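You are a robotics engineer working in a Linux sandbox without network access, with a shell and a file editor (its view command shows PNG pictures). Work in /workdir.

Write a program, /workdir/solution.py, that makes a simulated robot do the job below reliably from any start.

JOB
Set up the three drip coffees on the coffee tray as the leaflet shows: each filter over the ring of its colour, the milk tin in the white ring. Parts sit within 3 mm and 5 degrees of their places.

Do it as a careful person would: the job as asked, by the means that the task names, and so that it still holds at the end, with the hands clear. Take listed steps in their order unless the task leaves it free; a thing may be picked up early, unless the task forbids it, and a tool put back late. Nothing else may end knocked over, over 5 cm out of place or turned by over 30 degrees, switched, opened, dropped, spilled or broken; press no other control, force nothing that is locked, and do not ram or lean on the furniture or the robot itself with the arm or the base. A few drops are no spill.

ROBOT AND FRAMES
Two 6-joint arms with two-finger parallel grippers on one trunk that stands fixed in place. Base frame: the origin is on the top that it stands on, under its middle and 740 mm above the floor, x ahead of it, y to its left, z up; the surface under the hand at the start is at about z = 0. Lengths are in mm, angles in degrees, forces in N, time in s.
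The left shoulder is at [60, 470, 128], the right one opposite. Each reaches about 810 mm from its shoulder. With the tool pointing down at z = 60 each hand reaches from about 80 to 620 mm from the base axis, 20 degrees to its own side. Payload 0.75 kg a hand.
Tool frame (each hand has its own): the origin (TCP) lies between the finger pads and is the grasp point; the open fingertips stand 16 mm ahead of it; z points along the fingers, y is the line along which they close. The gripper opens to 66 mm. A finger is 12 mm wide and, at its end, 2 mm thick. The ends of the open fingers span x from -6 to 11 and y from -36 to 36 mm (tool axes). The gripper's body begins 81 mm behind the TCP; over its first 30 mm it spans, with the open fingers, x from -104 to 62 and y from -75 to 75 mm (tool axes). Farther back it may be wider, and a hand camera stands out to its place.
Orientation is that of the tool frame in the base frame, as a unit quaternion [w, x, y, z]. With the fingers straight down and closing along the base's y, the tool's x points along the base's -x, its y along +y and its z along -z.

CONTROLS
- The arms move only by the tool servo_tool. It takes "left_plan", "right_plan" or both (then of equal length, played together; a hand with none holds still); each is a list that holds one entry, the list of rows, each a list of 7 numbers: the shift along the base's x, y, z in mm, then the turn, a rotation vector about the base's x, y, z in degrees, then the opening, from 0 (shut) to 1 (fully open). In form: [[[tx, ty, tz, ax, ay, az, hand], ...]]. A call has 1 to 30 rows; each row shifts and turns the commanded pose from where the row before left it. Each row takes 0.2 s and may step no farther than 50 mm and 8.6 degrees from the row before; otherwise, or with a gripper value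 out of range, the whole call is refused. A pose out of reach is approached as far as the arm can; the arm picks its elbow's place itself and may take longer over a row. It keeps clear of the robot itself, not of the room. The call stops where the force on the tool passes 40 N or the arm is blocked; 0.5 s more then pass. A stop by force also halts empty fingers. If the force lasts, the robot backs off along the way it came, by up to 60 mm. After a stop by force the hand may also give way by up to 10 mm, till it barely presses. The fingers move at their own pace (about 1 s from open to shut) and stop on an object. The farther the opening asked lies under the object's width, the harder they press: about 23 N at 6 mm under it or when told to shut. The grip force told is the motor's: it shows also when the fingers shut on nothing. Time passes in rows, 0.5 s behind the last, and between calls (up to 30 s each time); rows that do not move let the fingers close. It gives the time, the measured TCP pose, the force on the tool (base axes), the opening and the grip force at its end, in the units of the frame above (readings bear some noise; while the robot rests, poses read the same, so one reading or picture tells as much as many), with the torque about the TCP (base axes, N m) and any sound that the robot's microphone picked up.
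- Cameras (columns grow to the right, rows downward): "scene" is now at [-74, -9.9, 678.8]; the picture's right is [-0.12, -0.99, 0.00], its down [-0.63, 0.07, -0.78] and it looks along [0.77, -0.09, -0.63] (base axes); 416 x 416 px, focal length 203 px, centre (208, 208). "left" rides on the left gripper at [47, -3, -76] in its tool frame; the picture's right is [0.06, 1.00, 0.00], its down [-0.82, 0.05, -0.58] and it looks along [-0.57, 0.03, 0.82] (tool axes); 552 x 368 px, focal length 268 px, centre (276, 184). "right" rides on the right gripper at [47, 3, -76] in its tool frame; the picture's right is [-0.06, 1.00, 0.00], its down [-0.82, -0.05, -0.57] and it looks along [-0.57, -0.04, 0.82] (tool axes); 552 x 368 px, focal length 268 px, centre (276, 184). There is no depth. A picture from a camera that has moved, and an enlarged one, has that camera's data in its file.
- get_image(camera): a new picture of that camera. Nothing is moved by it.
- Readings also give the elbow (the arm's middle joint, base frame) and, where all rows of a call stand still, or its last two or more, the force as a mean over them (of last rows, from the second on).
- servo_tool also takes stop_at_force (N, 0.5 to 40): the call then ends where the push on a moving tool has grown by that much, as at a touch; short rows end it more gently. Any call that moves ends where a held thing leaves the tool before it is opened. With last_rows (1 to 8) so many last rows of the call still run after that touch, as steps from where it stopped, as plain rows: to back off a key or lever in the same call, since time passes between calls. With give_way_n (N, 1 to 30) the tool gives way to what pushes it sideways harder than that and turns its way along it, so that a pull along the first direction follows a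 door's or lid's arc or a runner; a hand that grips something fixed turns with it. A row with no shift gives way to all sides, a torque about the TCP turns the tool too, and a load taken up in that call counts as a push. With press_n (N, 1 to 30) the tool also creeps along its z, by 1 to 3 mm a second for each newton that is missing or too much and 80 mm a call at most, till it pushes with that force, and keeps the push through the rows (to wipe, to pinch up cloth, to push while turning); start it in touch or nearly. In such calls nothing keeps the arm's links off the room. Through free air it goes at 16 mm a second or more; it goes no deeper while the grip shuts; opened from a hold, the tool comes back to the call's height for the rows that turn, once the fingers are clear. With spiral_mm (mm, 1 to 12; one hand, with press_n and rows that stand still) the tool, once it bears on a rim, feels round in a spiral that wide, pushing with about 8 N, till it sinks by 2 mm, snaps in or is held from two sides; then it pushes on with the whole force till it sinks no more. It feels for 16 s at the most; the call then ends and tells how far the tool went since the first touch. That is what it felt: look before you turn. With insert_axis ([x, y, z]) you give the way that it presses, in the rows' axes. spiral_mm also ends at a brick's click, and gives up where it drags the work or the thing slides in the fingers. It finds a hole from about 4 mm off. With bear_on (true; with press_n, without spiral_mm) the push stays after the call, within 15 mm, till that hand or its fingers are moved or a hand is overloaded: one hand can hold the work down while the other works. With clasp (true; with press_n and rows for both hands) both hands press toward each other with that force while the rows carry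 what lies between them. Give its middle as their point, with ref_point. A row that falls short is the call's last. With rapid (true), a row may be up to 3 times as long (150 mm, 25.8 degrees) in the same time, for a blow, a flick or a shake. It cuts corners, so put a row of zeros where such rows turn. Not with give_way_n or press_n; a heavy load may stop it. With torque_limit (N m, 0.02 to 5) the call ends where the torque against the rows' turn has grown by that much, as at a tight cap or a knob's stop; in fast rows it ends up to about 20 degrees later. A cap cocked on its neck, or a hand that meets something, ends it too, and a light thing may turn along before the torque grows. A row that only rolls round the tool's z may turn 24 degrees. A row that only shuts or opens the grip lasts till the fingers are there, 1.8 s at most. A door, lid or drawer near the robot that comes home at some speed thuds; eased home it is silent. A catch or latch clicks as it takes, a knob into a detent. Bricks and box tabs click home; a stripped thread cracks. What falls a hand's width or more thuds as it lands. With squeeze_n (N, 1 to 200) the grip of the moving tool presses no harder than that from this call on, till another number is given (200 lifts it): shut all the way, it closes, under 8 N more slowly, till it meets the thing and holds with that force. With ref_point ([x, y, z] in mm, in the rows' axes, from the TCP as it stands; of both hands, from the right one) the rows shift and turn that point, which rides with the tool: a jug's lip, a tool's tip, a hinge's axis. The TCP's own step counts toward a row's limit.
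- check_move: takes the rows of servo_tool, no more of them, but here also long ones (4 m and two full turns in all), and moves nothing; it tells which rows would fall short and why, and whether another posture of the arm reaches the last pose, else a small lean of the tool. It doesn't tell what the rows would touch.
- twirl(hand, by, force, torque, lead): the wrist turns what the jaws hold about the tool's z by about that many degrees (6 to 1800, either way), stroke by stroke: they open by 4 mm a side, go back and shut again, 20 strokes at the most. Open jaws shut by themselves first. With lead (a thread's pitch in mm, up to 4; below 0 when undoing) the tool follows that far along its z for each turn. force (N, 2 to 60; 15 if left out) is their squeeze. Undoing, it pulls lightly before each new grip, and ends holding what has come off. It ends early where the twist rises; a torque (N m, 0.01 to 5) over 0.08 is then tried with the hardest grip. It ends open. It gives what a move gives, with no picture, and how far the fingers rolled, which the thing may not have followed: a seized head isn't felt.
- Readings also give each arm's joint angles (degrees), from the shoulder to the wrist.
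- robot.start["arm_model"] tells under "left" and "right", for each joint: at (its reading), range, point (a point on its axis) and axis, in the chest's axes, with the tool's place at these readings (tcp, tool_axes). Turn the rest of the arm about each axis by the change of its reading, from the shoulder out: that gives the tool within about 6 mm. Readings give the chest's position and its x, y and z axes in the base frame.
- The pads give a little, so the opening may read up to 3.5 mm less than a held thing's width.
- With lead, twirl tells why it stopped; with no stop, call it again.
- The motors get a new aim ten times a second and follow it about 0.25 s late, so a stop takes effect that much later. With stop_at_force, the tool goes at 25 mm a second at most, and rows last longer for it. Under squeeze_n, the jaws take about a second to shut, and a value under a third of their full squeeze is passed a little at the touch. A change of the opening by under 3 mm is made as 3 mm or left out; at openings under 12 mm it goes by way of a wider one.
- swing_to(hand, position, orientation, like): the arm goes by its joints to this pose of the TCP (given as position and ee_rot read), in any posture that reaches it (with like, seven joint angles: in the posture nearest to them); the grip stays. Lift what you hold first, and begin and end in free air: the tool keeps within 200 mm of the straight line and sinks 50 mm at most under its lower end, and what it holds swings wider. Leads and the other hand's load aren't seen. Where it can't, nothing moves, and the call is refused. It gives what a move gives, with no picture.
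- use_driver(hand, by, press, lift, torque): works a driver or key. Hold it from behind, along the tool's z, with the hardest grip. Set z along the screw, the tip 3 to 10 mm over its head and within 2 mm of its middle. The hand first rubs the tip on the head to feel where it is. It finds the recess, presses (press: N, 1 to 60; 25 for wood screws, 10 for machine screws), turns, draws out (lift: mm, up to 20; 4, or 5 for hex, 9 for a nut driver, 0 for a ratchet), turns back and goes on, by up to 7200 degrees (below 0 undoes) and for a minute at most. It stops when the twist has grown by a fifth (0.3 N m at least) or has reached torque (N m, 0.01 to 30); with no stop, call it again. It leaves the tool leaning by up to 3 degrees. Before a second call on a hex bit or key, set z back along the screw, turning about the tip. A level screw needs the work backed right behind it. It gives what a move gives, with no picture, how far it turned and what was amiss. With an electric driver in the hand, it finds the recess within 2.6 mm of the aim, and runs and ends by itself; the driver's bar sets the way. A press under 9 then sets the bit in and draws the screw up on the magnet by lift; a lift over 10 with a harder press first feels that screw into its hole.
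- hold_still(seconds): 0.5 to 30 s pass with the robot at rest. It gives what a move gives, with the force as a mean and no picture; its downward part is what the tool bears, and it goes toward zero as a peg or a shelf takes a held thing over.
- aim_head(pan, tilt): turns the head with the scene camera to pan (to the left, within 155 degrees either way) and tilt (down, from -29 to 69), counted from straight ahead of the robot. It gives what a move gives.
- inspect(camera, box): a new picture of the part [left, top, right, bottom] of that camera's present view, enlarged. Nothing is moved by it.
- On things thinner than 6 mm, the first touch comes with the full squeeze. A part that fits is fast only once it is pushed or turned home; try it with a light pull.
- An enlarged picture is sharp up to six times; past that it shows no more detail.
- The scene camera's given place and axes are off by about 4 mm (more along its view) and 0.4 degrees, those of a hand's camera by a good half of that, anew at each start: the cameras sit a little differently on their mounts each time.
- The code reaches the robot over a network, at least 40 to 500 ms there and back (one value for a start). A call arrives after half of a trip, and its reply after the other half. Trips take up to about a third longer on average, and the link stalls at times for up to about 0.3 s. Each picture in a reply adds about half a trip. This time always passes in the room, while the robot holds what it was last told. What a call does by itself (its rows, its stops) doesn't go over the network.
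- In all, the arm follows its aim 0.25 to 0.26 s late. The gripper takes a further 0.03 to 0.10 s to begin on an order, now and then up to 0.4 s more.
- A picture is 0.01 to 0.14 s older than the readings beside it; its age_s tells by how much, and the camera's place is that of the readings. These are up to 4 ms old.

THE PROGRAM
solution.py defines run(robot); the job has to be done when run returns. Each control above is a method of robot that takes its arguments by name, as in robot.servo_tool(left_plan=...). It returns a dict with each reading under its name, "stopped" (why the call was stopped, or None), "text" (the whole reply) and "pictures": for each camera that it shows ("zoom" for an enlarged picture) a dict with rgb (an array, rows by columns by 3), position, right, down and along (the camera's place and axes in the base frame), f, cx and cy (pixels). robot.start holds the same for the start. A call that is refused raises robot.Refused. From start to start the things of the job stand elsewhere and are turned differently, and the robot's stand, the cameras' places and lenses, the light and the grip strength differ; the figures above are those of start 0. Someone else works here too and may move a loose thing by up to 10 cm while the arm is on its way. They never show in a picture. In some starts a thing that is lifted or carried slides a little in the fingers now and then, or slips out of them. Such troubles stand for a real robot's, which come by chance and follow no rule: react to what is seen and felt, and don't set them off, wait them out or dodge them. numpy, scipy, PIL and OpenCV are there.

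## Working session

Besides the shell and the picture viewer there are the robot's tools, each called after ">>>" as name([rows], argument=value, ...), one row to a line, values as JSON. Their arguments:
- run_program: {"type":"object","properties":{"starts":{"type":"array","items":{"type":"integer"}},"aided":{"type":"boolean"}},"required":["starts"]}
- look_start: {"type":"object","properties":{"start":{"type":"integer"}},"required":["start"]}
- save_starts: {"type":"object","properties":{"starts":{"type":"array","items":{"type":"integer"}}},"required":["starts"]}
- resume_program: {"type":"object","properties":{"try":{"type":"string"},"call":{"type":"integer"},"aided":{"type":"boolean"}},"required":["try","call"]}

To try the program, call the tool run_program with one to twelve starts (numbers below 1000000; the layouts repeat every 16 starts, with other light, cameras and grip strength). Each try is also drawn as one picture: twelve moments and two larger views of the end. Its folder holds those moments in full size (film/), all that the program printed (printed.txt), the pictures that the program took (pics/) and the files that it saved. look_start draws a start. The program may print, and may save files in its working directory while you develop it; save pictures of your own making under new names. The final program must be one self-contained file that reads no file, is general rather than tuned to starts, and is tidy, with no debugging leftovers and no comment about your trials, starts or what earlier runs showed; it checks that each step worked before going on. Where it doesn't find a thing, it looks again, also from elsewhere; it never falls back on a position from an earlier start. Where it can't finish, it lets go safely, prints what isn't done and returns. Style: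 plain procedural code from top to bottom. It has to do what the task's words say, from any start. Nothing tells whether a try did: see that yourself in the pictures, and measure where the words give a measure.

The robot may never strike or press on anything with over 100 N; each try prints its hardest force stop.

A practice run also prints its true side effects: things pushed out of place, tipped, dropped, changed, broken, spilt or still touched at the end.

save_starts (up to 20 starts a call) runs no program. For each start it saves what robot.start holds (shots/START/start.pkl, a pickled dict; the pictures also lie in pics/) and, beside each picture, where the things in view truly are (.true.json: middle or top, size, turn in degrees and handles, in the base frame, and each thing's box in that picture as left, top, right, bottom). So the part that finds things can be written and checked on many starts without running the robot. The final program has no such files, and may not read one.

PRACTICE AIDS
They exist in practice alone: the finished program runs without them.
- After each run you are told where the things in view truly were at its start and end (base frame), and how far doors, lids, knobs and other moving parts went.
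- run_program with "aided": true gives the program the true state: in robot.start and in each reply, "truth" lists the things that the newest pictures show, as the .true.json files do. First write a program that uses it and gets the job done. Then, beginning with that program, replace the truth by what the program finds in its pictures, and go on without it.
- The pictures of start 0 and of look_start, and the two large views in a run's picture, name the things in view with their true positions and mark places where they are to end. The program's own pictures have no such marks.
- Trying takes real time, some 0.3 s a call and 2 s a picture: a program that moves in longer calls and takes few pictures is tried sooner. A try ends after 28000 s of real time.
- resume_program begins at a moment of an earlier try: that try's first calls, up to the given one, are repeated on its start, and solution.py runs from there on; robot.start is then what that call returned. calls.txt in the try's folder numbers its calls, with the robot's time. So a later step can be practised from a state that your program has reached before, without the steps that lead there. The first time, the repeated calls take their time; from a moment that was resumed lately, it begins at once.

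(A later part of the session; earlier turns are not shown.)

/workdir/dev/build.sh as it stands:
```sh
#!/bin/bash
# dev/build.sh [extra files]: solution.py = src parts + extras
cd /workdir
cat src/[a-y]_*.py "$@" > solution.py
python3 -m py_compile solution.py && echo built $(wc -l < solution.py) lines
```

```bash
cd /workdir && cut -c1-200 runs/037_start175/notes.txt | head -90
```

```text
 15 FOUND 14 least 0.56
 18    look f0.74 d[-4.5  1.3  2. ] [-1.2  1.6 -0.1]
 20    look f0.84 d[-0.   0.2 -0.8] [ 0.   0.  -0.1]
 24    look f0.85 d[-4.7  0.   0.8] [1.7 0.  1.9]
 26    look f0.86 d[ 1.  -0.3 -1.2] [-0.1 -0.  -0.1]
 26 HANDSEARCH [('tin', None), ('glass', None)]
 29    look f0.83 d[-1.6 -0.5  3.4] [ 0.1 -0.2  0. ]
 29 FOUND [('glass:', [212.0, -434.0, 28.0], [-0.79, 0.62, 0.05], 0.99)]
 32    look f0.79 d[-0.3  0.3 -0.2] [0.1 0.  0. ]
 32 FOUND []
 34    look f0.76 d[-0.1  0.2 -0. ] [ 0. -0.  0.]
 34 FOUND []
 36    look f0.75 d[ 0.  -0.1  0.5] [-0.   0.  -0.1]
 36 FOUND []
 39    look f0.88 d[ 0.2  0.3 -0.7] [ 0.  -0.1 -0. ]
 39 FOUND []
 41    look f0.86 d[-0.1  0.4 -0. ] [0.  0.1 0. ]
 41 FOUND []
 43    look f0.84 d[-0.1 -0.1 -0. ] [-0.1  0.1 -0. ]
 43 FOUND []
 43 MOVE t309 glass: [ 244. -459.   26.] -> [ 413. -415.   33.] right lean 120 take 139 put 116 cost 17
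 46    look f0.85 d[-2.2  1.   1.3] [ 0.1  0.3 -0. ] glass 0.89 [ 0.4 -0.2 -0.4] [-0.3 -0.4 -0.2]
 52    ease 5 [ 0.1  0.4 -0.2] tilt 0.3
 55    look f0.00 d[ 0. -0. -0.] [ 0. -0. -0.] held 0.93 [-3.   0.1 -4.3] [0.2 7.1 0.6] w52.2
 57    look f0.50 d[ 0.3  0.3 -0.2] [-0.3 -0.4 -0.1] held 0.81 [ 0.  -0.   0.1] [-0.  -0.1 -0. ] w52.2
 59    ease 2 [-0.1 -0.   0.9] tilt 0.2
 62    look f0.53 d[ 0.5 -0.3 -0.6] [0.3 0.3 0.2] glass 0.45 [ 2.2  0.7 -1. ] [-0.4 -0.2 -1.4]
 62 AGAIN glass: 0.45>0.73 [ 2.2  4.8 -4. ] [1.4 1.  1.5]
 62 MOVE t356 glass: [ 418. -410.   30.] -> [ 409. -382.   14.] right lean 74 take 91 put 24 cost 10
 64    look f0.71 d[ 0.2 -0.5 -0.9] [-0.2  0.4 -0. ] glass 0.59 [ 0.9 -0.7  1.3] [-0.5 -0.5  0.1]
 64 AGAIN glass: 0.59>0.59 [0. 0. 0.] [0. 0. 0.]
 71    ease 6 [ 1.4 -0.4  0.1] tilt 1.1
 74    look f0.70 d[-0.   0.2  0.5] [ 0.1 -0.   0.1] held 0.51 [ 0.2 -0.6  1.3] [ 0.2 -0.4 -0.6] w54.0
 78    look f0.71 d[-0.5 -0.4 -0.7] [ 0.2 -0.  -0. ] held 0.69 [ 1.1  1.  -1.6] [-0.4  1.3  1.2] w54.0
 80    ease 2 [-0.2 -0.4  0.4] tilt 1.0
 83    look f0.77 d[-0.1  0.4 -0. ] [-0.  -0.   0.1] glass 0.89 [-0.4 -0.  -0.1] [ 0.   0.1 -0. ]
 83 MOVE t393 glass: [ 408. -383.    8.] -> teal right lean 24 take 0 put 0 cost 2
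 85    look f0.78 d[ 0.1 -0.1  0.3] [-0.   0.1 -0.1] glass 0.74 [ 0.1 -0.2 -0.3] [ 0.  0. -0.]
 90    ease 4 [-0.5 -0.2  0.1] tilt 0.6
 93    look f0.74 d[ 0.2 -0.2 -0. ] [-0. -0. -0.] held 0.76 [-0.   0.4 -0.8] [-0.3  0.1  0.1] w56.4
 97    look f0.77 d[-0.2  0.1 -0.6] [-0.   0.1 -0. ] held 0.79 [-0.1 -0.  -0. ] [ 0.  -0.1 -0. ] w56.4
104    ease 7 [-0.5  0.8 -1.7] tilt 0.4
105    look f0.82 d[-0.1 -0.1 -0.1] [ 0.  0. -0.] held 0.76 [ 0.2 -0.  -0.1] [ 0.   0.1 -0. ] w56.4
105    ease 0 [-0.7  0.6 -1.8] tilt 0.5
108    look f0.76 d[0.1 0.1 0.2] [ 0. -0. -0.] glass 0.79 [ 0.2 -0.2 -0. ] [ 0.   0.1 -0.1]
108    ok off [-0.5  0.4] dz -0.0 tilt 0.1  
108 MOVE t440 glass: [438. 240.   8.] -> gold left lean 14 take 0 put 0 cost 1
112    look f0.75 d[ 0.2  0.  -0.2] [0. 0. 0.] glass 0.63 [-0.  -0.1 -0.1] [ 0. -0. -0.]
117    ease 4 [ 0.1  0.  -0.4] tilt 0.2
120    look f0.81 d[-0.  -0.3  0.5] [-0.  -0.1  0. ] held 0.66 [-1.3  0.7 -0. ] [-0.5 -0.2  0.2] w56.4
123    look f0.76 d[-0.   0.3 -0.2] [-0.  0.  0.] held 0.64 [-0.   0.1 -0. ] [-0. -0.  0.] w56.4
128    ease 5 [0.1 0.1 0.2] tilt 0.2
129    look f0.77 d[ 0.   0.2 -0.1] [ 0.1 -0.  -0. ] held 0.73 [ 0.  -0.1  0. ] [ 0.  0. -0.] w56.4
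129    ease 0 [0.1 0.4 0.1] tilt 0.3
132    look f0.74 d[ 0.  -0.1  0.2] [-0. -0. -0.] glass 0.67 [ 0.4 -0.3 -0. ] [-0.1 -0.   0. ]
132    ok off [0.5 0.2] dz -0.0 tilt 0.1  
132 MOVE t484 glass: [ 396. -272.    8.] -> red right lean 8 take 0 put 0 cost 0
136    look f0.82 d[0.  0.3 0.2] [-0.1 -0.   0.1] glass 0.76 [-0.1  0.1  0. ] [0.  0.1 0. ]
141    ease 4 [-0.7  0.2 -1. ] tilt 0.2
144    look f0.84 d[0.1 0.  0.1] [ 0. -0.  0.] held 0.71 [-0.5 -0.1 -0. ] [-0.  -0.1 -0. ] w56.2
147    look f0.71 d[-0.2 -0.3 -0.1] [ 0.1  0.1 -0.1] held 0.80 [-0.  -0.1  0. ] [ 0.  0. -0.] w56.0
151    ease 4 [-0.2 -0.2  0. ] tilt 0.3
152    look f0.76 d[ 0.  -0.1 -0.2] [-0.1  0.   0. ] held 0.81 [-0.1  0.  -0. ] [-0. -0.  0.] w56.0
152    ease 0 [-0.2 -0.4 -0.1] tilt 0.3
155    look f0.80 d[0.2 0.2 1.2] [ 0.2 -0.2  0. ] glass 0.89 [ 0.1  0.  -0.1] [ 0.   0.2 -0.1]
155    ok off [ 0.  -0.5] dz -0.1 tilt 0.2  
155 RESURVEY
208 FOUND []
208 FOUND [('tin:', [376.0, 59.0, 42.0], [-0.43, -0.13, 0.89], 0.53)]
210    look f0.74 d[-0.  -0.1 -0.3] [ 0.1 -0.  -0. ] tin 0.23 [0. 0. 0.] [0. 0. 0.]
210 AGAIN tin: 0.23>0.23 [0. 0. 0.] [0. 0. 0.]
210 FORGET tin: [386.9  62.8  19.2]
210 FOUND []
210 HANDSEARCH [('tin', None)]
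212    look f0.80 d[ 0.1 -0.   0.1] [-0.1 -0.   0. ]
212 FOUND []
214    look f0.74 d[-0.1 -0.1 -0.3] [0.  0.  0.1]
214 FOUND []
216    look f0.81 d[-0.3  0.   0.1] [ 0.   0.1 -0.1]
216 FOUND []
218    look f0.78 d[ 0.3 -0.1  0.1] [-0.  0.  0.]
218 FOUND []
221    look f0.81 d[-0.   0.1 -0.9] [-0.1  0.   0. ]
221 FOUND []
223    look f0.85 d[-0.1  0.  -0.1] [0.  0.1 0. ]
223 FOUND []
225    look f0.84 d[0.1 0.1 0.1] [-0. -0. -0.]
225 FOUND []
225 MISSING [('tin', None)]
226 END cpu 212
```

```bash
cd /workdir && cp -r src src_v10 && dev/build.sh dev/x_log.py
```

```text
built 2664 lines
```

>>> run_program(starts=[185,186,187,188,189,190,191,192,193,194,195,196])

```text
start 185: the program ran to its end; ended at 932 s after 640 calls; force stops 0; side effects: none; picture: runs/038_start185/film.png
truly, at the start (base frame, mm): coffee tray middle [482.0, -20.0, 21.0], turned 90.0 degrees; small drip glass middle [368.0, -454.0, 40.0], turned 47.0 degrees; red drip plate middle [482.0, -293.0, 17.0], turned 9.0 degrees; red filter chamber middle [400.0, 201.0, 39.0], turned 49.0 degrees; coffee press disc middle [680.0, -86.0, 20.0], turned 65.0 degrees; red filter lid middle [672.0, 66.0, 20.0], turned 70.0 degrees; small drip glass middle [387.0, -336.0, 48.0], turned 0.0 degrees; gold drip plate middle [502.0, 139.0, 17.0], turned 90.0 degrees; gold filter chamber middle [397.0, -179.0, 39.0], turned 180.0 degrees; coffee press disc middle [607.0, -277.0, 24.0], turned 90.0 degrees; gold filter lid middle [607.0, -375.0, 23.0], turned 90.0 degrees; small drip glass middle [558.0, 365.0, 48.0], turned -20.0 degrees; teal drip plate middle [607.0, -179.0, 17.0], turned 90.0 degrees; teal filter chamber middle [485.0, -416.0, 39.0], turned -169.0 degrees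; coffee press disc middle [607.0, 237.0, 24.0], turned 90.0 degrees; teal filter lid middle [529.0, 250.0, 23.0], turned 148.0 degrees
truly, at the end (base frame, mm): coffee tray middle [482.0, -20.0, 21.0], turned 90.0 degrees; red drip plate middle [429.0, -72.0, 105.0], turned 35.0 degrees; red filter chamber middle [430.0, -72.0, 135.0], turned 88.0 degrees; red filter lid middle [430.0, -72.0, 175.0], turned 55.0 degrees; small drip glass middle [430.0, -73.0, 62.0], turned 25.0 degrees; gold drip plate middle [430.0, 32.0, 105.0], turned 75.0 degrees; gold filter chamber middle [430.0, 32.0, 135.0], turned -90.0 degrees; gold filter lid middle [430.0, 31.0, 175.0], turned 133.0 degrees; small drip glass middle [430.0, 32.0, 62.0], turned -58.0 degrees; teal drip plate middle [533.0, -72.0, 105.0], turned 102.0 degrees; teal filter chamber middle [533.0, -72.0, 135.0], turned -90.0 degrees; teal filter lid middle [533.0, -73.0, 175.0], turned 79.0 degrees; orange t-shirt middle [313.0, 508.0, 32.0], its own corners (two of the hem, then the upper outer ends) [[317.0, 429.0, 1.0], [309.0, 501.0, 1.0], [411.0, 557.0, 1.0], [236.0, 453.0, 1.0]], the middle of its top edge [336.0, 592.0, 5.0], 20% lying open
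The gold plate: it slipped out.
The red plate: it isn't where it was.
The three coffees and the tin are set up.

start 186: the program ran to its end; ended at 983 s after 586 calls; force stops 0; side effects: none; picture: runs/038_start186/film.png
truly, at the start (base frame, mm): coffee tray middle [482.0, -70.0, 21.0], turned 90.0 degrees; small drip glass middle [397.0, -425.0, 48.0], turned 90.0 degrees; red drip plate middle [512.0, -334.0, 17.0], turned 105.0 degrees; red filter chamber middle [397.0, 89.0, 39.0], turned 180.0 degrees; coffee press disc middle [673.0, -154.0, 22.0], turned 115.0 degrees; red filter lid middle [653.0, 45.0, 23.0], turned 4.0 degrees; small drip glass middle [397.0, -327.0, 48.0], turned 90.0 degrees; gold drip plate middle [502.0, 89.0, 17.0], turned 90.0 degrees; gold filter chamber middle [396.0, -254.0, 39.0], turned 175.0 degrees; coffee press disc middle [626.0, -390.0, 24.0], turned 61.0 degrees; gold filter lid middle [591.0, -499.0, 15.0], turned 49.0 degrees; small drip glass middle [317.0, 259.0, 44.0], turned 48.0 degrees; teal drip plate middle [628.0, -293.0, 17.0], turned 170.0 degrees; teal filter chamber middle [480.0, -468.0, 39.0], turned 105.0 degrees; coffee press disc middle [417.0, 204.0, 24.0], turned -4.0 degrees; teal filter lid middle [502.0, 187.0, 23.0], turned 90.0 degrees
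truly, at the end (base frame, mm): coffee tray middle [482.0, -70.0, 21.0], turned 90.0 degrees; small drip glass middle [431.0, -122.0, 62.0], turned 142.0 degrees; red drip plate middle [430.0, -122.0, 105.0], turned 131.0 degrees; red filter chamber middle [430.0, -122.0, 135.0], turned -90.0 degrees; red filter lid middle [429.0, -122.0, 175.0], turned -19.0 degrees; gold drip plate middle [430.0, -19.0, 105.0], turned 78.0 degrees; gold filter chamber middle [430.0, -18.0, 135.0], turned -153.0 degrees; gold filter lid middle [430.0, -19.0, 175.0], turned 103.0 degrees; small drip glass middle [430.0, -17.0, 62.0], turned 34.0 degrees; teal drip plate middle [533.0, -122.0, 105.0], turned -171.0 degrees; teal filter chamber middle [534.0, -123.0, 135.0], turned 90.0 degrees; teal filter lid middle [534.0, -123.0, 175.0], turned 71.0 degrees; orange t-shirt middle [313.0, 458.0, 32.0], its own corners (two of the hem, then the upper outer ends) [[317.0, 379.0, 1.0], [309.0, 451.0, 1.0], [411.0, 507.0, 1.0], [236.0, 403.0, 1.0]], the middle of its top edge [336.0, 542.0, 5.0], 20% lying open
The glass: things have moved.
The three coffees and the tin are set up.

start 187: the program ran to its end; ended at 1012 s after 668 calls; force stops 0; side effects: none; picture: runs/038_start187/film.png
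truly, at the start (base frame, mm): coffee tray middle [490.0, -24.0, 21.0], turned 90.0 degrees; small drip glass middle [384.0, -413.0, 48.0], turned 6.0 degrees; red drip plate middle [529.0, -289.0, 17.0], turned -77.0 degrees; red filter chamber middle [406.0, 135.0, 39.0], turned 180.0 degrees; coffee press disc middle [485.0, 138.0, 24.0], turned 88.0 degrees; red filter lid middle [608.0, 150.0, 23.0], turned -76.0 degrees; small drip glass middle [403.0, -281.0, 48.0], turned 90.0 degrees; gold drip plate middle [663.0, -21.0, 17.0], turned -149.0 degrees; gold filter chamber middle [404.0, -183.0, 39.0], turned 180.0 degrees; coffee press disc middle [613.0, -282.0, 24.0], turned 90.0 degrees; gold filter lid middle [612.0, -380.0, 23.0], turned 90.0 degrees; small drip glass middle [364.0, 242.0, 48.0], turned -52.0 degrees; teal drip plate middle [614.0, -184.0, 17.0], turned 90.0 degrees; teal filter chamber middle [517.0, -412.0, 39.0], turned 171.0 degrees; coffee press disc middle [559.0, 369.0, 24.0], turned 165.0 degrees; teal filter lid middle [597.0, 257.0, 23.0], turned -154.0 degrees
truly, at the end (base frame, mm): coffee tray middle [490.0, -24.0, 21.0], turned 90.0 degrees; small drip glass middle [542.0, -78.0, 62.0], turned 35.0 degrees; red drip plate middle [438.0, -76.0, 105.0], turned -51.0 degrees; red filter chamber middle [438.0, -76.0, 135.0], turned -92.0 degrees; red filter lid middle [439.0, -77.0, 175.0], turned -103.0 degrees; small drip glass middle [438.0, -75.0, 62.0], turned 106.0 degrees; gold drip plate middle [438.0, 28.0, 105.0], turned -95.0 degrees; gold filter chamber middle [439.0, 29.0, 135.0], turned -90.0 degrees; gold filter lid middle [438.0, 29.0, 175.0], turned 133.0 degrees; small drip glass middle [439.0,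 27.0, 62.0], turned -65.0 degrees; teal drip plate middle [541.0, -77.0, 105.0], turned 101.0 degrees; teal filter chamber middle [541.0, -76.0, 135.0], turned -90.0 degrees; teal filter lid middle [541.0, -76.0, 175.0], turned -179.0 degrees; orange t-shirt middle [313.0, 508.0, 32.0], its own corners (two of the hem, then the upper outer ends) [[317.0, 429.0, 1.0], [309.0, 501.0, 1.0], [411.0, 557.0, 1.0], [236.0, 453.0, 1.0]], the middle of its top edge [336.0, 592.0, 5.0], 20% lying open; coffee leaflet middle [201.0, -89.0, 133.0], turned 82.0 degrees
The red chamber: it has shifted too far in the fingers.
The red lid: it isn't where it was.
The three coffees and the tin are set up.

start 188: the program ran to its end; ended at 881 s after 559 calls; force stops 0; side effects: none; picture: runs/038_start188/film.png
truly, at the start (base frame, mm): coffee tray middle [482.0, -20.0, 21.0], turned 90.0 degrees; small drip glass middle [360.0, -408.0, 48.0], turned -169.0 degrees; red drip plate middle [502.0, -277.0, 17.0], turned 90.0 degrees; red filter chamber middle [390.0, 150.0, 39.0], turned 16.0 degrees; coffee press disc middle [523.0, -196.0, 24.0], turned -100.0 degrees; red filter lid middle [651.0, 34.0, 23.0], turned 22.0 degrees; small drip glass middle [397.0, -277.0, 48.0], turned 90.0 degrees; gold drip plate middle [502.0, 139.0, 17.0], turned 90.0 degrees; gold filter chamber middle [397.0, -179.0, 39.0], turned 180.0 degrees; coffee press disc middle [601.0, -312.0, 24.0], turned -114.0 degrees; small drip glass middle [313.0, 360.0, 44.0], turned 93.0 degrees; teal drip plate middle [674.0, -186.0, 14.0], turned -119.0 degrees; teal filter chamber middle [527.0, -409.0, 39.0], turned -104.0 degrees; coffee press disc middle [590.0, 252.0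, 24.0], turned -169.0 degrees; teal filter lid middle [674.0, 228.0, 20.0], turned -76.0 degrees; small milk tin middle [581.0, 347.0, 34.0], turned 155.0 degrees
truly, at the end (base frame, mm): coffee tray middle [482.0, -20.0, 21.0], turned 90.0 degrees; small drip glass middle [534.0, -72.0, 62.0], turned -141.0 degrees; red drip plate middle [430.0, -72.0, 105.0], turned 113.0 degrees; red filter chamber middle [431.0, -73.0, 135.0], turned 87.0 degrees; red filter lid middle [430.0, -72.0, 175.0], turned 4.0 degrees; small drip glass middle [431.0, -73.0, 62.0], turned 107.0 degrees; gold drip plate middle [431.0, 31.0, 105.0], turned 75.0 degrees; gold filter chamber middle [431.0, 31.0, 135.0], turned -92.0 degrees; gold filter lid middle [431.0, 32.0, 175.0], turned 11.0 degrees; small drip glass middle [431.0, 32.0, 62.0], turned 68.0 degrees; teal drip plate middle [534.0, -73.0, 105.0], turned -105.0 degrees; teal filter chamber middle [534.0, -73.0, 135.0], turned -89.0 degrees; teal filter lid middle [534.0, -72.0, 175.0], turned -103.0 degrees; orange t-shirt middle [313.0, 508.0, 32.0], its own corners (two of the hem, then the upper outer ends) [[317.0, 429.0, 1.0], [309.0, 501.0, 1.0], [411.0, 557.0, 1.0], [236.0, 453.0, 1.0]], the middle of its top edge [336.0, 592.0, 5.0], 20% lying open; coffee leaflet middle [196.0, -134.0, 133.0], turned 87.0 degrees
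The gold plate: it has shifted too far in the fingers.
The three coffees and the tin are set up.

start 189: the program ran to its end; ended at 871 s after 560 calls; force stops 0; side effects: none; picture: runs/038_start189/film.png
truly, at the start (base frame, mm): coffee tray middle [482.0, -70.0, 21.0], turned 90.0 degrees; small drip glass middle [390.0, -495.0, 44.0], turned 121.0 degrees; red drip plate middle [502.0, -327.0, 17.0], turned 90.0 degrees; red filter chamber middle [397.0, 89.0, 39.0], turned 180.0 degrees; coffee press disc middle [502.0, -229.0, 24.0], turned 90.0 degrees; red filter lid middle [672.0, 108.0, 20.0], turned 158.0 degrees; small drip glass middle [412.0, -371.0, 48.0], turned 163.0 degrees; gold drip plate middle [668.0, -38.0, 15.0], turned -159.0 degrees; gold filter chamber middle [371.0, -247.0, 39.0], turned 26.0 degrees; coffee press disc middle [609.0, -352.0, 24.0], turned -178.0 degrees; gold filter lid middle [647.0, -442.0, 23.0], turned 26.0 degrees; small drip glass middle [606.0, 282.0, 48.0], turned 122.0 degrees; teal drip plate middle [671.0, -205.0, 14.0], turned -174.0 degrees; teal filter chamber middle [491.0, -482.0, 37.0], turned 172.0 degrees; coffee press disc middle [558.0, 178.0, 24.0], turned -38.0 degrees; teal filter lid middle [415.0, 198.0, 23.0], turned -179.0 degrees
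truly, at the end (base frame, mm): coffee tray middle [482.0, -70.0, 21.0], turned 90.0 degrees; red drip plate middle [430.0, -123.0, 105.0], turned 115.0 degrees; red filter chamber middle [430.0, -123.0, 135.0], turned -91.0 degrees; red filter lid middle [429.0, -122.0, 175.0], turned 130.0 degrees; small drip glass middle [430.0, -122.0, 62.0], turned -170.0 degrees; gold drip plate middle [431.0, -19.0, 105.0], turned -159.0 degrees; gold filter chamber middle [431.0, -18.0, 135.0], turned 90.0 degrees; gold filter lid middle [430.0, -18.0, 175.0], turned 76.0 degrees; small drip glass middle [430.0, -18.0, 62.0], turned 89.0 degrees; teal drip plate middle [534.0, -123.0, 105.0], turned -162.0 degrees; teal filter chamber middle [534.0, -123.0, 135.0], turned -91.0 degrees; teal filter lid middle [533.0, -123.0, 175.0], turned 160.0 degrees; orange t-shirt middle [313.0, 458.0, 32.0], its own corners (two of the hem, then the upper outer ends) [[317.0, 379.0, 1.0], [309.0, 451.0, 1.0], [411.0, 507.0, 1.0], [236.0, 403.0, 1.0]], the middle of its top edge [336.0, 542.0, 5.0], 20% lying open
The three coffees and the tin are set up.

start 190: the program ran to its end; ended at 975 s after 606 calls; force stops 0; side effects: none; picture: runs/038_start190/film.png
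truly, at the start (base frame, mm): coffee tray middle [487.0, -26.0, 21.0], turned 89.0 degrees; small drip glass middle [357.0, -396.0, 48.0], turned -137.0 degrees; red drip plate middle [503.0, -284.0, 17.0], turned 89.0 degrees; red filter chamber middle [405.0, 134.0, 39.0], turned 179.0 degrees; coffee press disc middle [677.0, -88.0, 22.0], turned -30.0 degrees; red filter lid middle [655.0, 41.0, 23.0], turned 22.0 degrees; small drip glass middle [408.0, -281.0, 48.0], turned 15.0 degrees; gold drip plate middle [510.0, 132.0, 17.0], turned 89.0 degrees; gold filter chamber middle [400.0, -184.0, 39.0], turned 179.0 degrees; coffee press disc middle [644.0, -333.0, 24.0], turned -139.0 degrees; gold filter lid middle [633.0, -427.0, 23.0], turned 44.0 degrees; small drip glass middle [372.0, 244.0, 48.0], turned -173.0 degrees; teal drip plate middle [610.0, -187.0, 17.0], turned 89.0 degrees; teal filter chamber middle [512.0, -450.0, 31.0], turned -45.0 degrees; coffee press disc middle [609.0, 307.0, 24.0], turned 172.0 degrees; teal filter lid middle [511.0, 230.0, 23.0], turned 89.0 degrees
truly, at the end (base frame, mm): coffee tray middle [487.0, -26.0, 21.0], turned 89.0 degrees; small drip glass middle [434.0, -78.0, 62.0], turned -104.0 degrees; red drip plate middle [433.0, -77.0, 105.0], turned 113.0 degrees; red filter chamber middle [434.0, -77.0, 135.0], turned 90.0 degrees; red filter lid middle [435.0, -79.0, 175.0], turned 24.0 degrees; small drip glass middle [538.0, -80.0, 62.0], turned 26.0 degrees; gold drip plate middle [436.0, 27.0, 105.0], turned 76.0 degrees; gold filter chamber middle [436.0, 27.0, 135.0], turned -90.0 degrees; gold filter lid middle [436.0, 26.0, 175.0], turned 93.0 degrees; small drip glass middle [437.0, 27.0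, 62.0], turned 173.0 degrees; teal drip plate middle [538.0, -79.0, 105.0], turned 100.0 degrees; teal filter chamber middle [539.0, -80.0, 135.0], turned -92.0 degrees; teal filter lid middle [538.0, -79.0, 175.0], turned 46.0 degrees; orange t-shirt middle [313.0, 508.0, 32.0], its own corners (two of the hem, then the upper outer ends) [[317.0, 429.0, 1.0], [309.0, 501.0, 1.0], [411.0, 557.0, 1.0], [236.0, 453.0, 1.0]], the middle of its top edge [336.0, 592.0, 5.0], 20% lying open
The teal lid: it isn't where it was.
The three coffees and the tin are set up.

start 191: the program ran to its end; ended at 851 s after 533 calls; force stops 0; side effects: none; picture: runs/038_start191/film.png
truly, at the start (base frame, mm): coffee tray middle [481.0, -18.0, 21.0], turned 90.0 degrees; small drip glass middle [377.0, -395.0, 48.0], turned 125.0 degrees; red drip plate middle [501.0, -275.0, 17.0], turned 90.0 degrees; red filter chamber middle [396.0, 141.0, 39.0], turned 180.0 degrees; coffee press disc middle [501.0, -177.0, 24.0], turned 90.0 degrees; red filter lid middle [672.0, 63.0, 20.0], turned -162.0 degrees; small drip glass middle [396.0, -275.0, 48.0], turned 90.0 degrees; gold drip plate middle [501.0, 141.0, 17.0], turned 90.0 degrees; gold filter chamber middle [396.0, -177.0, 39.0], turned 180.0 degrees; coffee press disc middle [606.0, -275.0, 24.0], turned 90.0 degrees; gold filter lid middle [621.0, -355.0, 23.0], turned 147.0 degrees; small drip glass middle [437.0, 237.0, 48.0], turned -126.0 degrees; teal drip plate middle [606.0, -177.0, 17.0], turned 90.0 degrees; teal filter chamber middle [500.0, -373.0, 39.0], turned 180.0 degrees; coffee press disc middle [644.0, 234.0, 24.0], turned 87.0 degrees; teal filter lid middle [587.0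, 361.0, 23.0], turned -114.0 degrees
truly, at the end (base frame, mm): coffee tray middle [481.0, -18.0, 21.0], turned 90.0 degrees; red drip plate middle [429.0, -70.0, 105.0], turned 129.0 degrees; red filter chamber middle [429.0, -70.0, 135.0], turned 90.0 degrees; red filter lid middle [429.0, -69.0, 175.0], turned 175.0 degrees; small drip glass middle [428.0, -69.0, 62.0], turned 107.0 degrees; gold drip plate middle [429.0, 34.0, 105.0], turned 69.0 degrees; gold filter chamber middle [429.0, 35.0, 135.0], turned -91.0 degrees; gold filter lid middle [429.0, 34.0, 175.0], turned -173.0 degrees; small drip glass middle [428.0, 34.0, 62.0], turned -144.0 degrees; teal drip plate middle [533.0, -70.0, 105.0], turned 102.0 degrees; teal filter chamber middle [532.0, -71.0, 135.0], turned -90.0 degrees; teal filter lid middle [533.0, -71.0, 175.0], turned -135.0 degrees; orange t-shirt middle [313.0, 508.0, 32.0], its own corners (two of the hem, then the upper outer ends) [[317.0, 429.0, 1.0], [309.0, 501.0, 1.0], [411.0, 557.0, 1.0], [236.0, 453.0, 1.0]], the middle of its top edge [336.0, 592.0, 5.0], 20% lying open
The tin: it isn't where it was.
The three coffees and the tin are set up.

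start 192: the program ran to its end; ended at 893 s after 571 calls; force stops 0; side effects: none; picture: runs/038_start192/film.png
truly, at the start (base frame, mm): coffee tray middle [482.0, -20.0, 21.0], turned 90.0 degrees; small drip glass middle [408.0, -449.0, 44.0], turned -159.0 degrees; red drip plate middle [502.0, -277.0, 17.0], turned 90.0 degrees; red filter chamber middle [397.0, 139.0, 39.0], turned 180.0 degrees; coffee press disc middle [653.0, -69.0, 24.0], turned -146.0 degrees; red filter lid middle [590.0, 188.0, 23.0], turned 76.0 degrees; small drip glass middle [375.0, -281.0, 48.0], turned 84.0 degrees; gold drip plate middle [502.0, 139.0, 17.0], turned 90.0 degrees; gold filter chamber middle [397.0, -179.0, 39.0], turned 180.0 degrees; coffee press disc middle [607.0, -277.0, 24.0], turned 90.0 degrees; gold filter lid middle [649.0, -352.0, 23.0], turned 163.0 degrees; small drip glass middle [489.0, 252.0, 48.0], turned -20.0 degrees; teal drip plate middle [607.0, -179.0, 17.0], turned 90.0 degrees; teal filter chamber middle [494.0, -417.0, 39.0], turned 95.0 degrees; coffee press disc middle [682.0, 233.0, 20.0], turned -5.0 degrees; teal filter lid middle [588.0, 324.0, 23.0], turned 67.0 degrees
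truly, at the end (base frame, mm): coffee tray middle [482.0, -20.0, 21.0], turned 90.0 degrees; small drip glass middle [534.0, -72.0, 62.0], turned -123.0 degrees; red drip plate middle [430.0, -72.0, 105.0], turned 113.0 degrees; red filter chamber middle [430.0, -72.0, 135.0], turned 90.0 degrees; red filter lid middle [431.0, -72.0, 175.0], turned 40.0 degrees; small drip glass middle [430.0, -72.0, 62.0], turned 100.0 degrees; gold drip plate middle [430.0, 32.0, 105.0], turned 67.0 degrees; gold filter chamber middle [430.0, 32.0, 135.0], turned -90.0 degrees; gold filter lid middle [430.0, 32.0, 175.0], turned -155.0 degrees; small drip glass middle [431.0, 32.0, 62.0], turned -42.0 degrees; teal drip plate middle [534.0, -73.0, 105.0], turned 101.0 degrees; teal filter chamber middle [535.0, -72.0, 135.0], turned 89.0 degrees; teal filter lid middle [535.0, -72.0, 175.0], turned 3.0 degrees; orange t-shirt middle [313.0, 508.0, 32.0], its own corners (two of the hem, then the upper outer ends) [[317.0, 429.0, 1.0], [309.0, 501.0, 1.0], [411.0, 557.0, 1.0], [236.0, 453.0, 1.0]], the middle of its top edge [336.0, 592.0, 5.0], 20% lying open
The three coffees and the tin are set up.

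start 193: the program ran to its end; ended at 942 s after 556 calls; force stops 0; side effects: none; picture: runs/038_start193/film.png
truly, at the start (base frame, mm): coffee tray middle [482.0, -120.0, 21.0], turned 90.0 degrees; small drip glass middle [407.0, -514.0, 48.0], turned -143.0 degrees; red drip plate middle [505.0, -387.0, 17.0], turned -174.0 degrees; red filter chamber middle [397.0, 39.0, 39.0], turned 180.0 degrees; coffee press disc middle [532.0, -284.0, 24.0], turned -9.0 degrees; red filter lid middle [669.0, -38.0, 21.0], turned 145.0 degrees; small drip glass middle [355.0, -391.0, 48.0], turned -126.0 degrees; gold drip plate middle [502.0, 39.0, 17.0], turned 90.0 degrees; gold filter chamber middle [401.0, -299.0, 39.0], turned -6.0 degrees; coffee press disc middle [628.0, -412.0, 24.0], turned -177.0 degrees; gold filter lid middle [613.0, -547.0, 15.0], turned 148.0 degrees; small drip glass middle [604.0, 231.0, 48.0], turned -70.0 degrees; teal drip plate middle [667.0, -211.0, 15.0], turned 45.0 degrees; teal filter chamber middle [502.0, -475.0, 39.0], turned 180.0 degrees; coffee press disc middle [319.0, 170.0, 20.0], turned 58.0 degrees; teal filter lid middle [593.0, 135.0, 23.0], turned 179.0 degrees
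truly, at the end (base frame, mm): coffee tray middle [482.0, -120.0, 21.0], turned 90.0 degrees; red drip plate middle [430.0, -172.0, 105.0], turned 166.0 degrees; red filter chamber middle [430.0, -172.0, 135.0], turned 90.0 degrees; red filter lid middle [430.0, -172.0, 175.0], turned 111.0 degrees; small drip glass middle [429.0, -173.0, 62.0], turned -102.0 degrees; gold drip plate middle [431.0, -69.0, 105.0], turned 79.0 degrees; gold filter chamber middle [431.0, -69.0, 135.0], turned 90.0 degrees; coffee press disc middle [431.0, -171.0, 142.0], turned -143.0 degrees; gold filter lid middle [430.0, -68.0, 175.0], turned -157.0 degrees; small drip glass middle [429.0, -69.0, 62.0], turned -101.0 degrees; teal drip plate middle [533.0, -173.0, 105.0], turned 51.0 degrees; teal filter chamber middle [533.0, -173.0, 135.0], turned -91.0 degrees; coffee press disc middle [430.0, -68.0, 142.0], turned 89.0 degrees; teal filter lid middle [534.0, -172.0, 175.0], turned 126.0 degrees; small milk tin middle [534.0, -69.0, 48.0], turned -105.0 degrees; orange t-shirt middle [313.0, 408.0, 32.0], its own corners (two of the hem, then the upper outer ends) [[317.0, 329.0, 1.0], [309.0, 401.0, 1.0], [411.0, 457.0, 1.0], [236.0, 353.0, 1.0]], the middle of its top edge [336.0, 492.0, 5.0], 20% lying open
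The three coffees and the tin are set up.

start 194: the program ran to its end; ended at 951 s after 643 calls; force stops 0; side effects: none; picture: runs/038_start194/film.png
truly, at the start (base frame, mm): coffee tray middle [482.0, -20.0, 21.0], turned 90.0 degrees; small drip glass middle [376.0, -445.0, 40.0], turned 10.0 degrees; red drip plate middle [502.0, -277.0, 17.0], turned 90.0 degrees; red filter chamber middle [391.0, 130.0, 39.0], turned 2.0 degrees; coffee press disc middle [483.0, -183.0, 24.0], turned 155.0 degrees; red filter lid middle [670.0, -22.0, 21.0], turned 14.0 degrees; small drip glass middle [390.0, -322.0, 48.0], turned 105.0 degrees; gold drip plate middle [502.0, 139.0, 17.0], turned 90.0 degrees; gold filter chamber middle [397.0, -179.0, 39.0], turned 180.0 degrees; coffee press disc middle [617.0, -308.0, 24.0], turned -168.0 degrees; gold filter lid middle [622.0, -446.0, 15.0], turned -81.0 degrees; small drip glass middle [364.0, 251.0, 48.0], turned -65.0 degrees; teal drip plate middle [635.0, -201.0, 17.0], turned 119.0 degrees; teal filter chamber middle [513.0, -440.0, 35.0], turned 72.0 degrees; coffee press disc middle [578.0, 293.0, 24.0], turned -59.0 degrees; teal filter lid middle [502.0, 237.0, 23.0], turned 90.0 degrees
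truly, at the end (base frame, mm): coffee tray middle [482.0, -20.0, 21.0], turned 90.0 degrees; small drip glass middle [534.0, -71.0, 62.0], turned 46.0 degrees; red drip plate middle [430.0, -72.0, 105.0], turned 110.0 degrees; red filter chamber middle [429.0, -72.0, 135.0], turned -91.0 degrees; coffee press disc middle [536.0, -72.0, 142.0], turned 161.0 degrees; red filter lid middle [429.0, -71.0, 175.0], turned 25.0 degrees; small drip glass middle [430.0, -72.0, 62.0], turned 128.0 degrees; gold drip plate middle [431.0, 32.0, 105.0], turned 69.0 degrees; gold filter chamber middle [431.0, 32.0, 135.0], turned -90.0 degrees; gold filter lid middle [431.0, 32.0, 175.0], turned -30.0 degrees; small drip glass middle [431.0, 32.0, 62.0], turned -81.0 degrees; teal drip plate middle [535.0, -73.0, 105.0], turned 134.0 degrees; teal filter chamber middle [535.0, -72.0, 135.0], turned 90.0 degrees; coffee press disc middle [430.0, 31.0, 142.0], turned -91.0 degrees; teal filter lid middle [534.0, -73.0, 175.0], turned 2.0 degrees; small milk tin middle [535.0, 31.0, 48.0], turned -152.0 degrees
The glass: it isn't where it was.
The three coffees and the tin are set up.

start 195: the program ran to its end; ended at 1154 s after 727 calls; force stops 0; side effects: none; picture: runs/038_start195/film.png
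truly, at the start (base frame, mm): coffee tray middle [482.0, -20.0, 21.0], turned 90.0 degrees; small drip glass middle [458.0, -447.0, 40.0], turned -160.0 degrees; red drip plate middle [462.0, -307.0, 17.0], turned 85.0 degrees; red filter chamber middle [628.0, 148.0, 39.0], turned 130.0 degrees; coffee press disc middle [552.0, -188.0, 24.0], turned -23.0 degrees; red filter lid middle [649.0, 21.0, 23.0], turned -75.0 degrees; small drip glass middle [369.0, -280.0, 48.0], turned -101.0 degrees; gold drip plate middle [502.0, 139.0, 17.0], turned 90.0 degrees; gold filter chamber middle [397.0, -179.0, 39.0], turned 180.0 degrees; coffee press disc middle [594.0, -275.0, 24.0], turned 144.0 degrees; gold filter lid middle [639.0, -429.0, 20.0], turned 115.0 degrees; small drip glass middle [403.0, 211.0, 48.0], turned 3.0 degrees; teal drip plate middle [644.0, -110.0, 17.0], turned 95.0 degrees; teal filter chamber middle [533.0, -436.0, 36.0], turned -94.0 degrees; coffee press disc middle [646.0, 304.0, 24.0], turned -59.0 degrees; teal filter lid middle [502.0, 237.0, 23.0], turned 90.0 degrees
truly, at the end (base frame, mm): coffee tray middle [482.0, -20.0, 21.0], turned 90.0 degrees; small drip glass middle [535.0, -72.0, 62.0], turned -1.0 degrees; red drip plate middle [430.0, -72.0, 105.0], turned 95.0 degrees; red filter chamber middle [431.0, -72.0, 135.0], turned 89.0 degrees; coffee press disc middle [533.0, -71.0, 142.0], turned -13.0 degrees; red filter lid middle [430.0, -72.0, 175.0], turned -58.0 degrees; small drip glass middle [430.0, -72.0, 62.0], turned -85.0 degrees; gold drip plate middle [430.0, 32.0, 105.0], turned 76.0 degrees; gold filter chamber middle [430.0, 32.0, 135.0], turned -90.0 degrees; gold filter lid middle [430.0, 32.0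, 175.0], turned 163.0 degrees; small drip glass middle [430.0, 32.0, 62.0], turned -10.0 degrees; teal drip plate middle [534.0, -72.0, 105.0], turned 68.0 degrees; teal filter chamber middle [534.0, -72.0, 135.0], turned -90.0 degrees; coffee press disc middle [430.0, 31.0, 142.0], turned -94.0 degrees; teal filter lid middle [535.0, -71.0, 175.0], turned 101.0 degrees; small milk tin middle [535.0, 31.0, 48.0], turned 51.0 degrees
The glass: it slipped out.
The red plate: it isn't where it was.
The three coffees and the tin are set up.

start 196: the program ran to its end; ended at 965 s after 568 calls; force stops 0; side effects: none; picture: runs/038_start196/film.png
truly, at the start (base frame, mm): coffee tray middle [482.0, -70.0, 21.0], turned 90.0 degrees; small drip glass middle [403.0, -458.0, 48.0], turned 119.0 degrees; red drip plate middle [502.0, -327.0, 17.0], turned 90.0 degrees; red filter chamber middle [397.0, 89.0, 39.0], turned 180.0 degrees; coffee press disc middle [486.0, -236.0, 24.0], turned -82.0 degrees; red filter lid middle [658.0, 106.0, 23.0], turned -149.0 degrees; small drip glass middle [361.0, -358.0, 48.0], turned 120.0 degrees; gold drip plate middle [502.0, 89.0, 17.0], turned 90.0 degrees; gold filter chamber middle [397.0, -229.0, 39.0], turned 180.0 degrees; coffee press disc middle [607.0, -327.0, 24.0], turned 90.0 degrees; gold filter lid middle [645.0, -486.0, 19.0], turned -9.0 degrees; small drip glass middle [346.0, 192.0, 48.0], turned 60.0 degrees; teal drip plate middle [667.0, -202.0, 15.0], turned -26.0 degrees; teal filter chamber middle [518.0, -483.0, 36.0], turned -115.0 degrees; coffee press disc middle [672.0, 222.0, 22.0], turned 165.0 degrees; teal filter lid middle [502.0, 187.0, 23.0], turned 90.0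 degrees
truly, at the end (base frame, mm): coffee tray middle [482.0, -70.0, 21.0], turned 90.0 degrees; red drip plate middle [430.0, -122.0, 105.0], turned 115.0 degrees; red filter chamber middle [430.0, -123.0, 135.0], turned 90.0 degrees; red filter lid middle [430.0, -122.0, 175.0], turned -176.0 degrees; small drip glass middle [430.0, -123.0, 62.0], turned 142.0 degrees; gold drip plate middle [430.0, -18.0, 105.0], turned 77.0 degrees; gold filter chamber middle [431.0, -18.0, 135.0], turned -90.0 degrees; gold filter lid middle [430.0, -19.0, 175.0], turned 42.0 degrees; small drip glass middle [430.0, -17.0, 62.0], turned 50.0 degrees; teal drip plate middle [535.0, -122.0, 105.0], turned -12.0 degrees; teal filter chamber middle [534.0, -123.0, 135.0], turned -90.0 degrees; teal filter lid middle [534.0, -123.0, 175.0], turned 56.0 degrees; orange t-shirt middle [313.0, 458.0, 32.0], its own corners (two of the hem, then the upper outer ends) [[317.0, 379.0, 1.0], [309.0, 451.0, 1.0], [411.0, 507.0, 1.0], [236.0, 403.0, 1.0]], the middle of its top edge [336.0, 542.0, 5.0], 20% lying open
The three coffees and the tin are set up.
```

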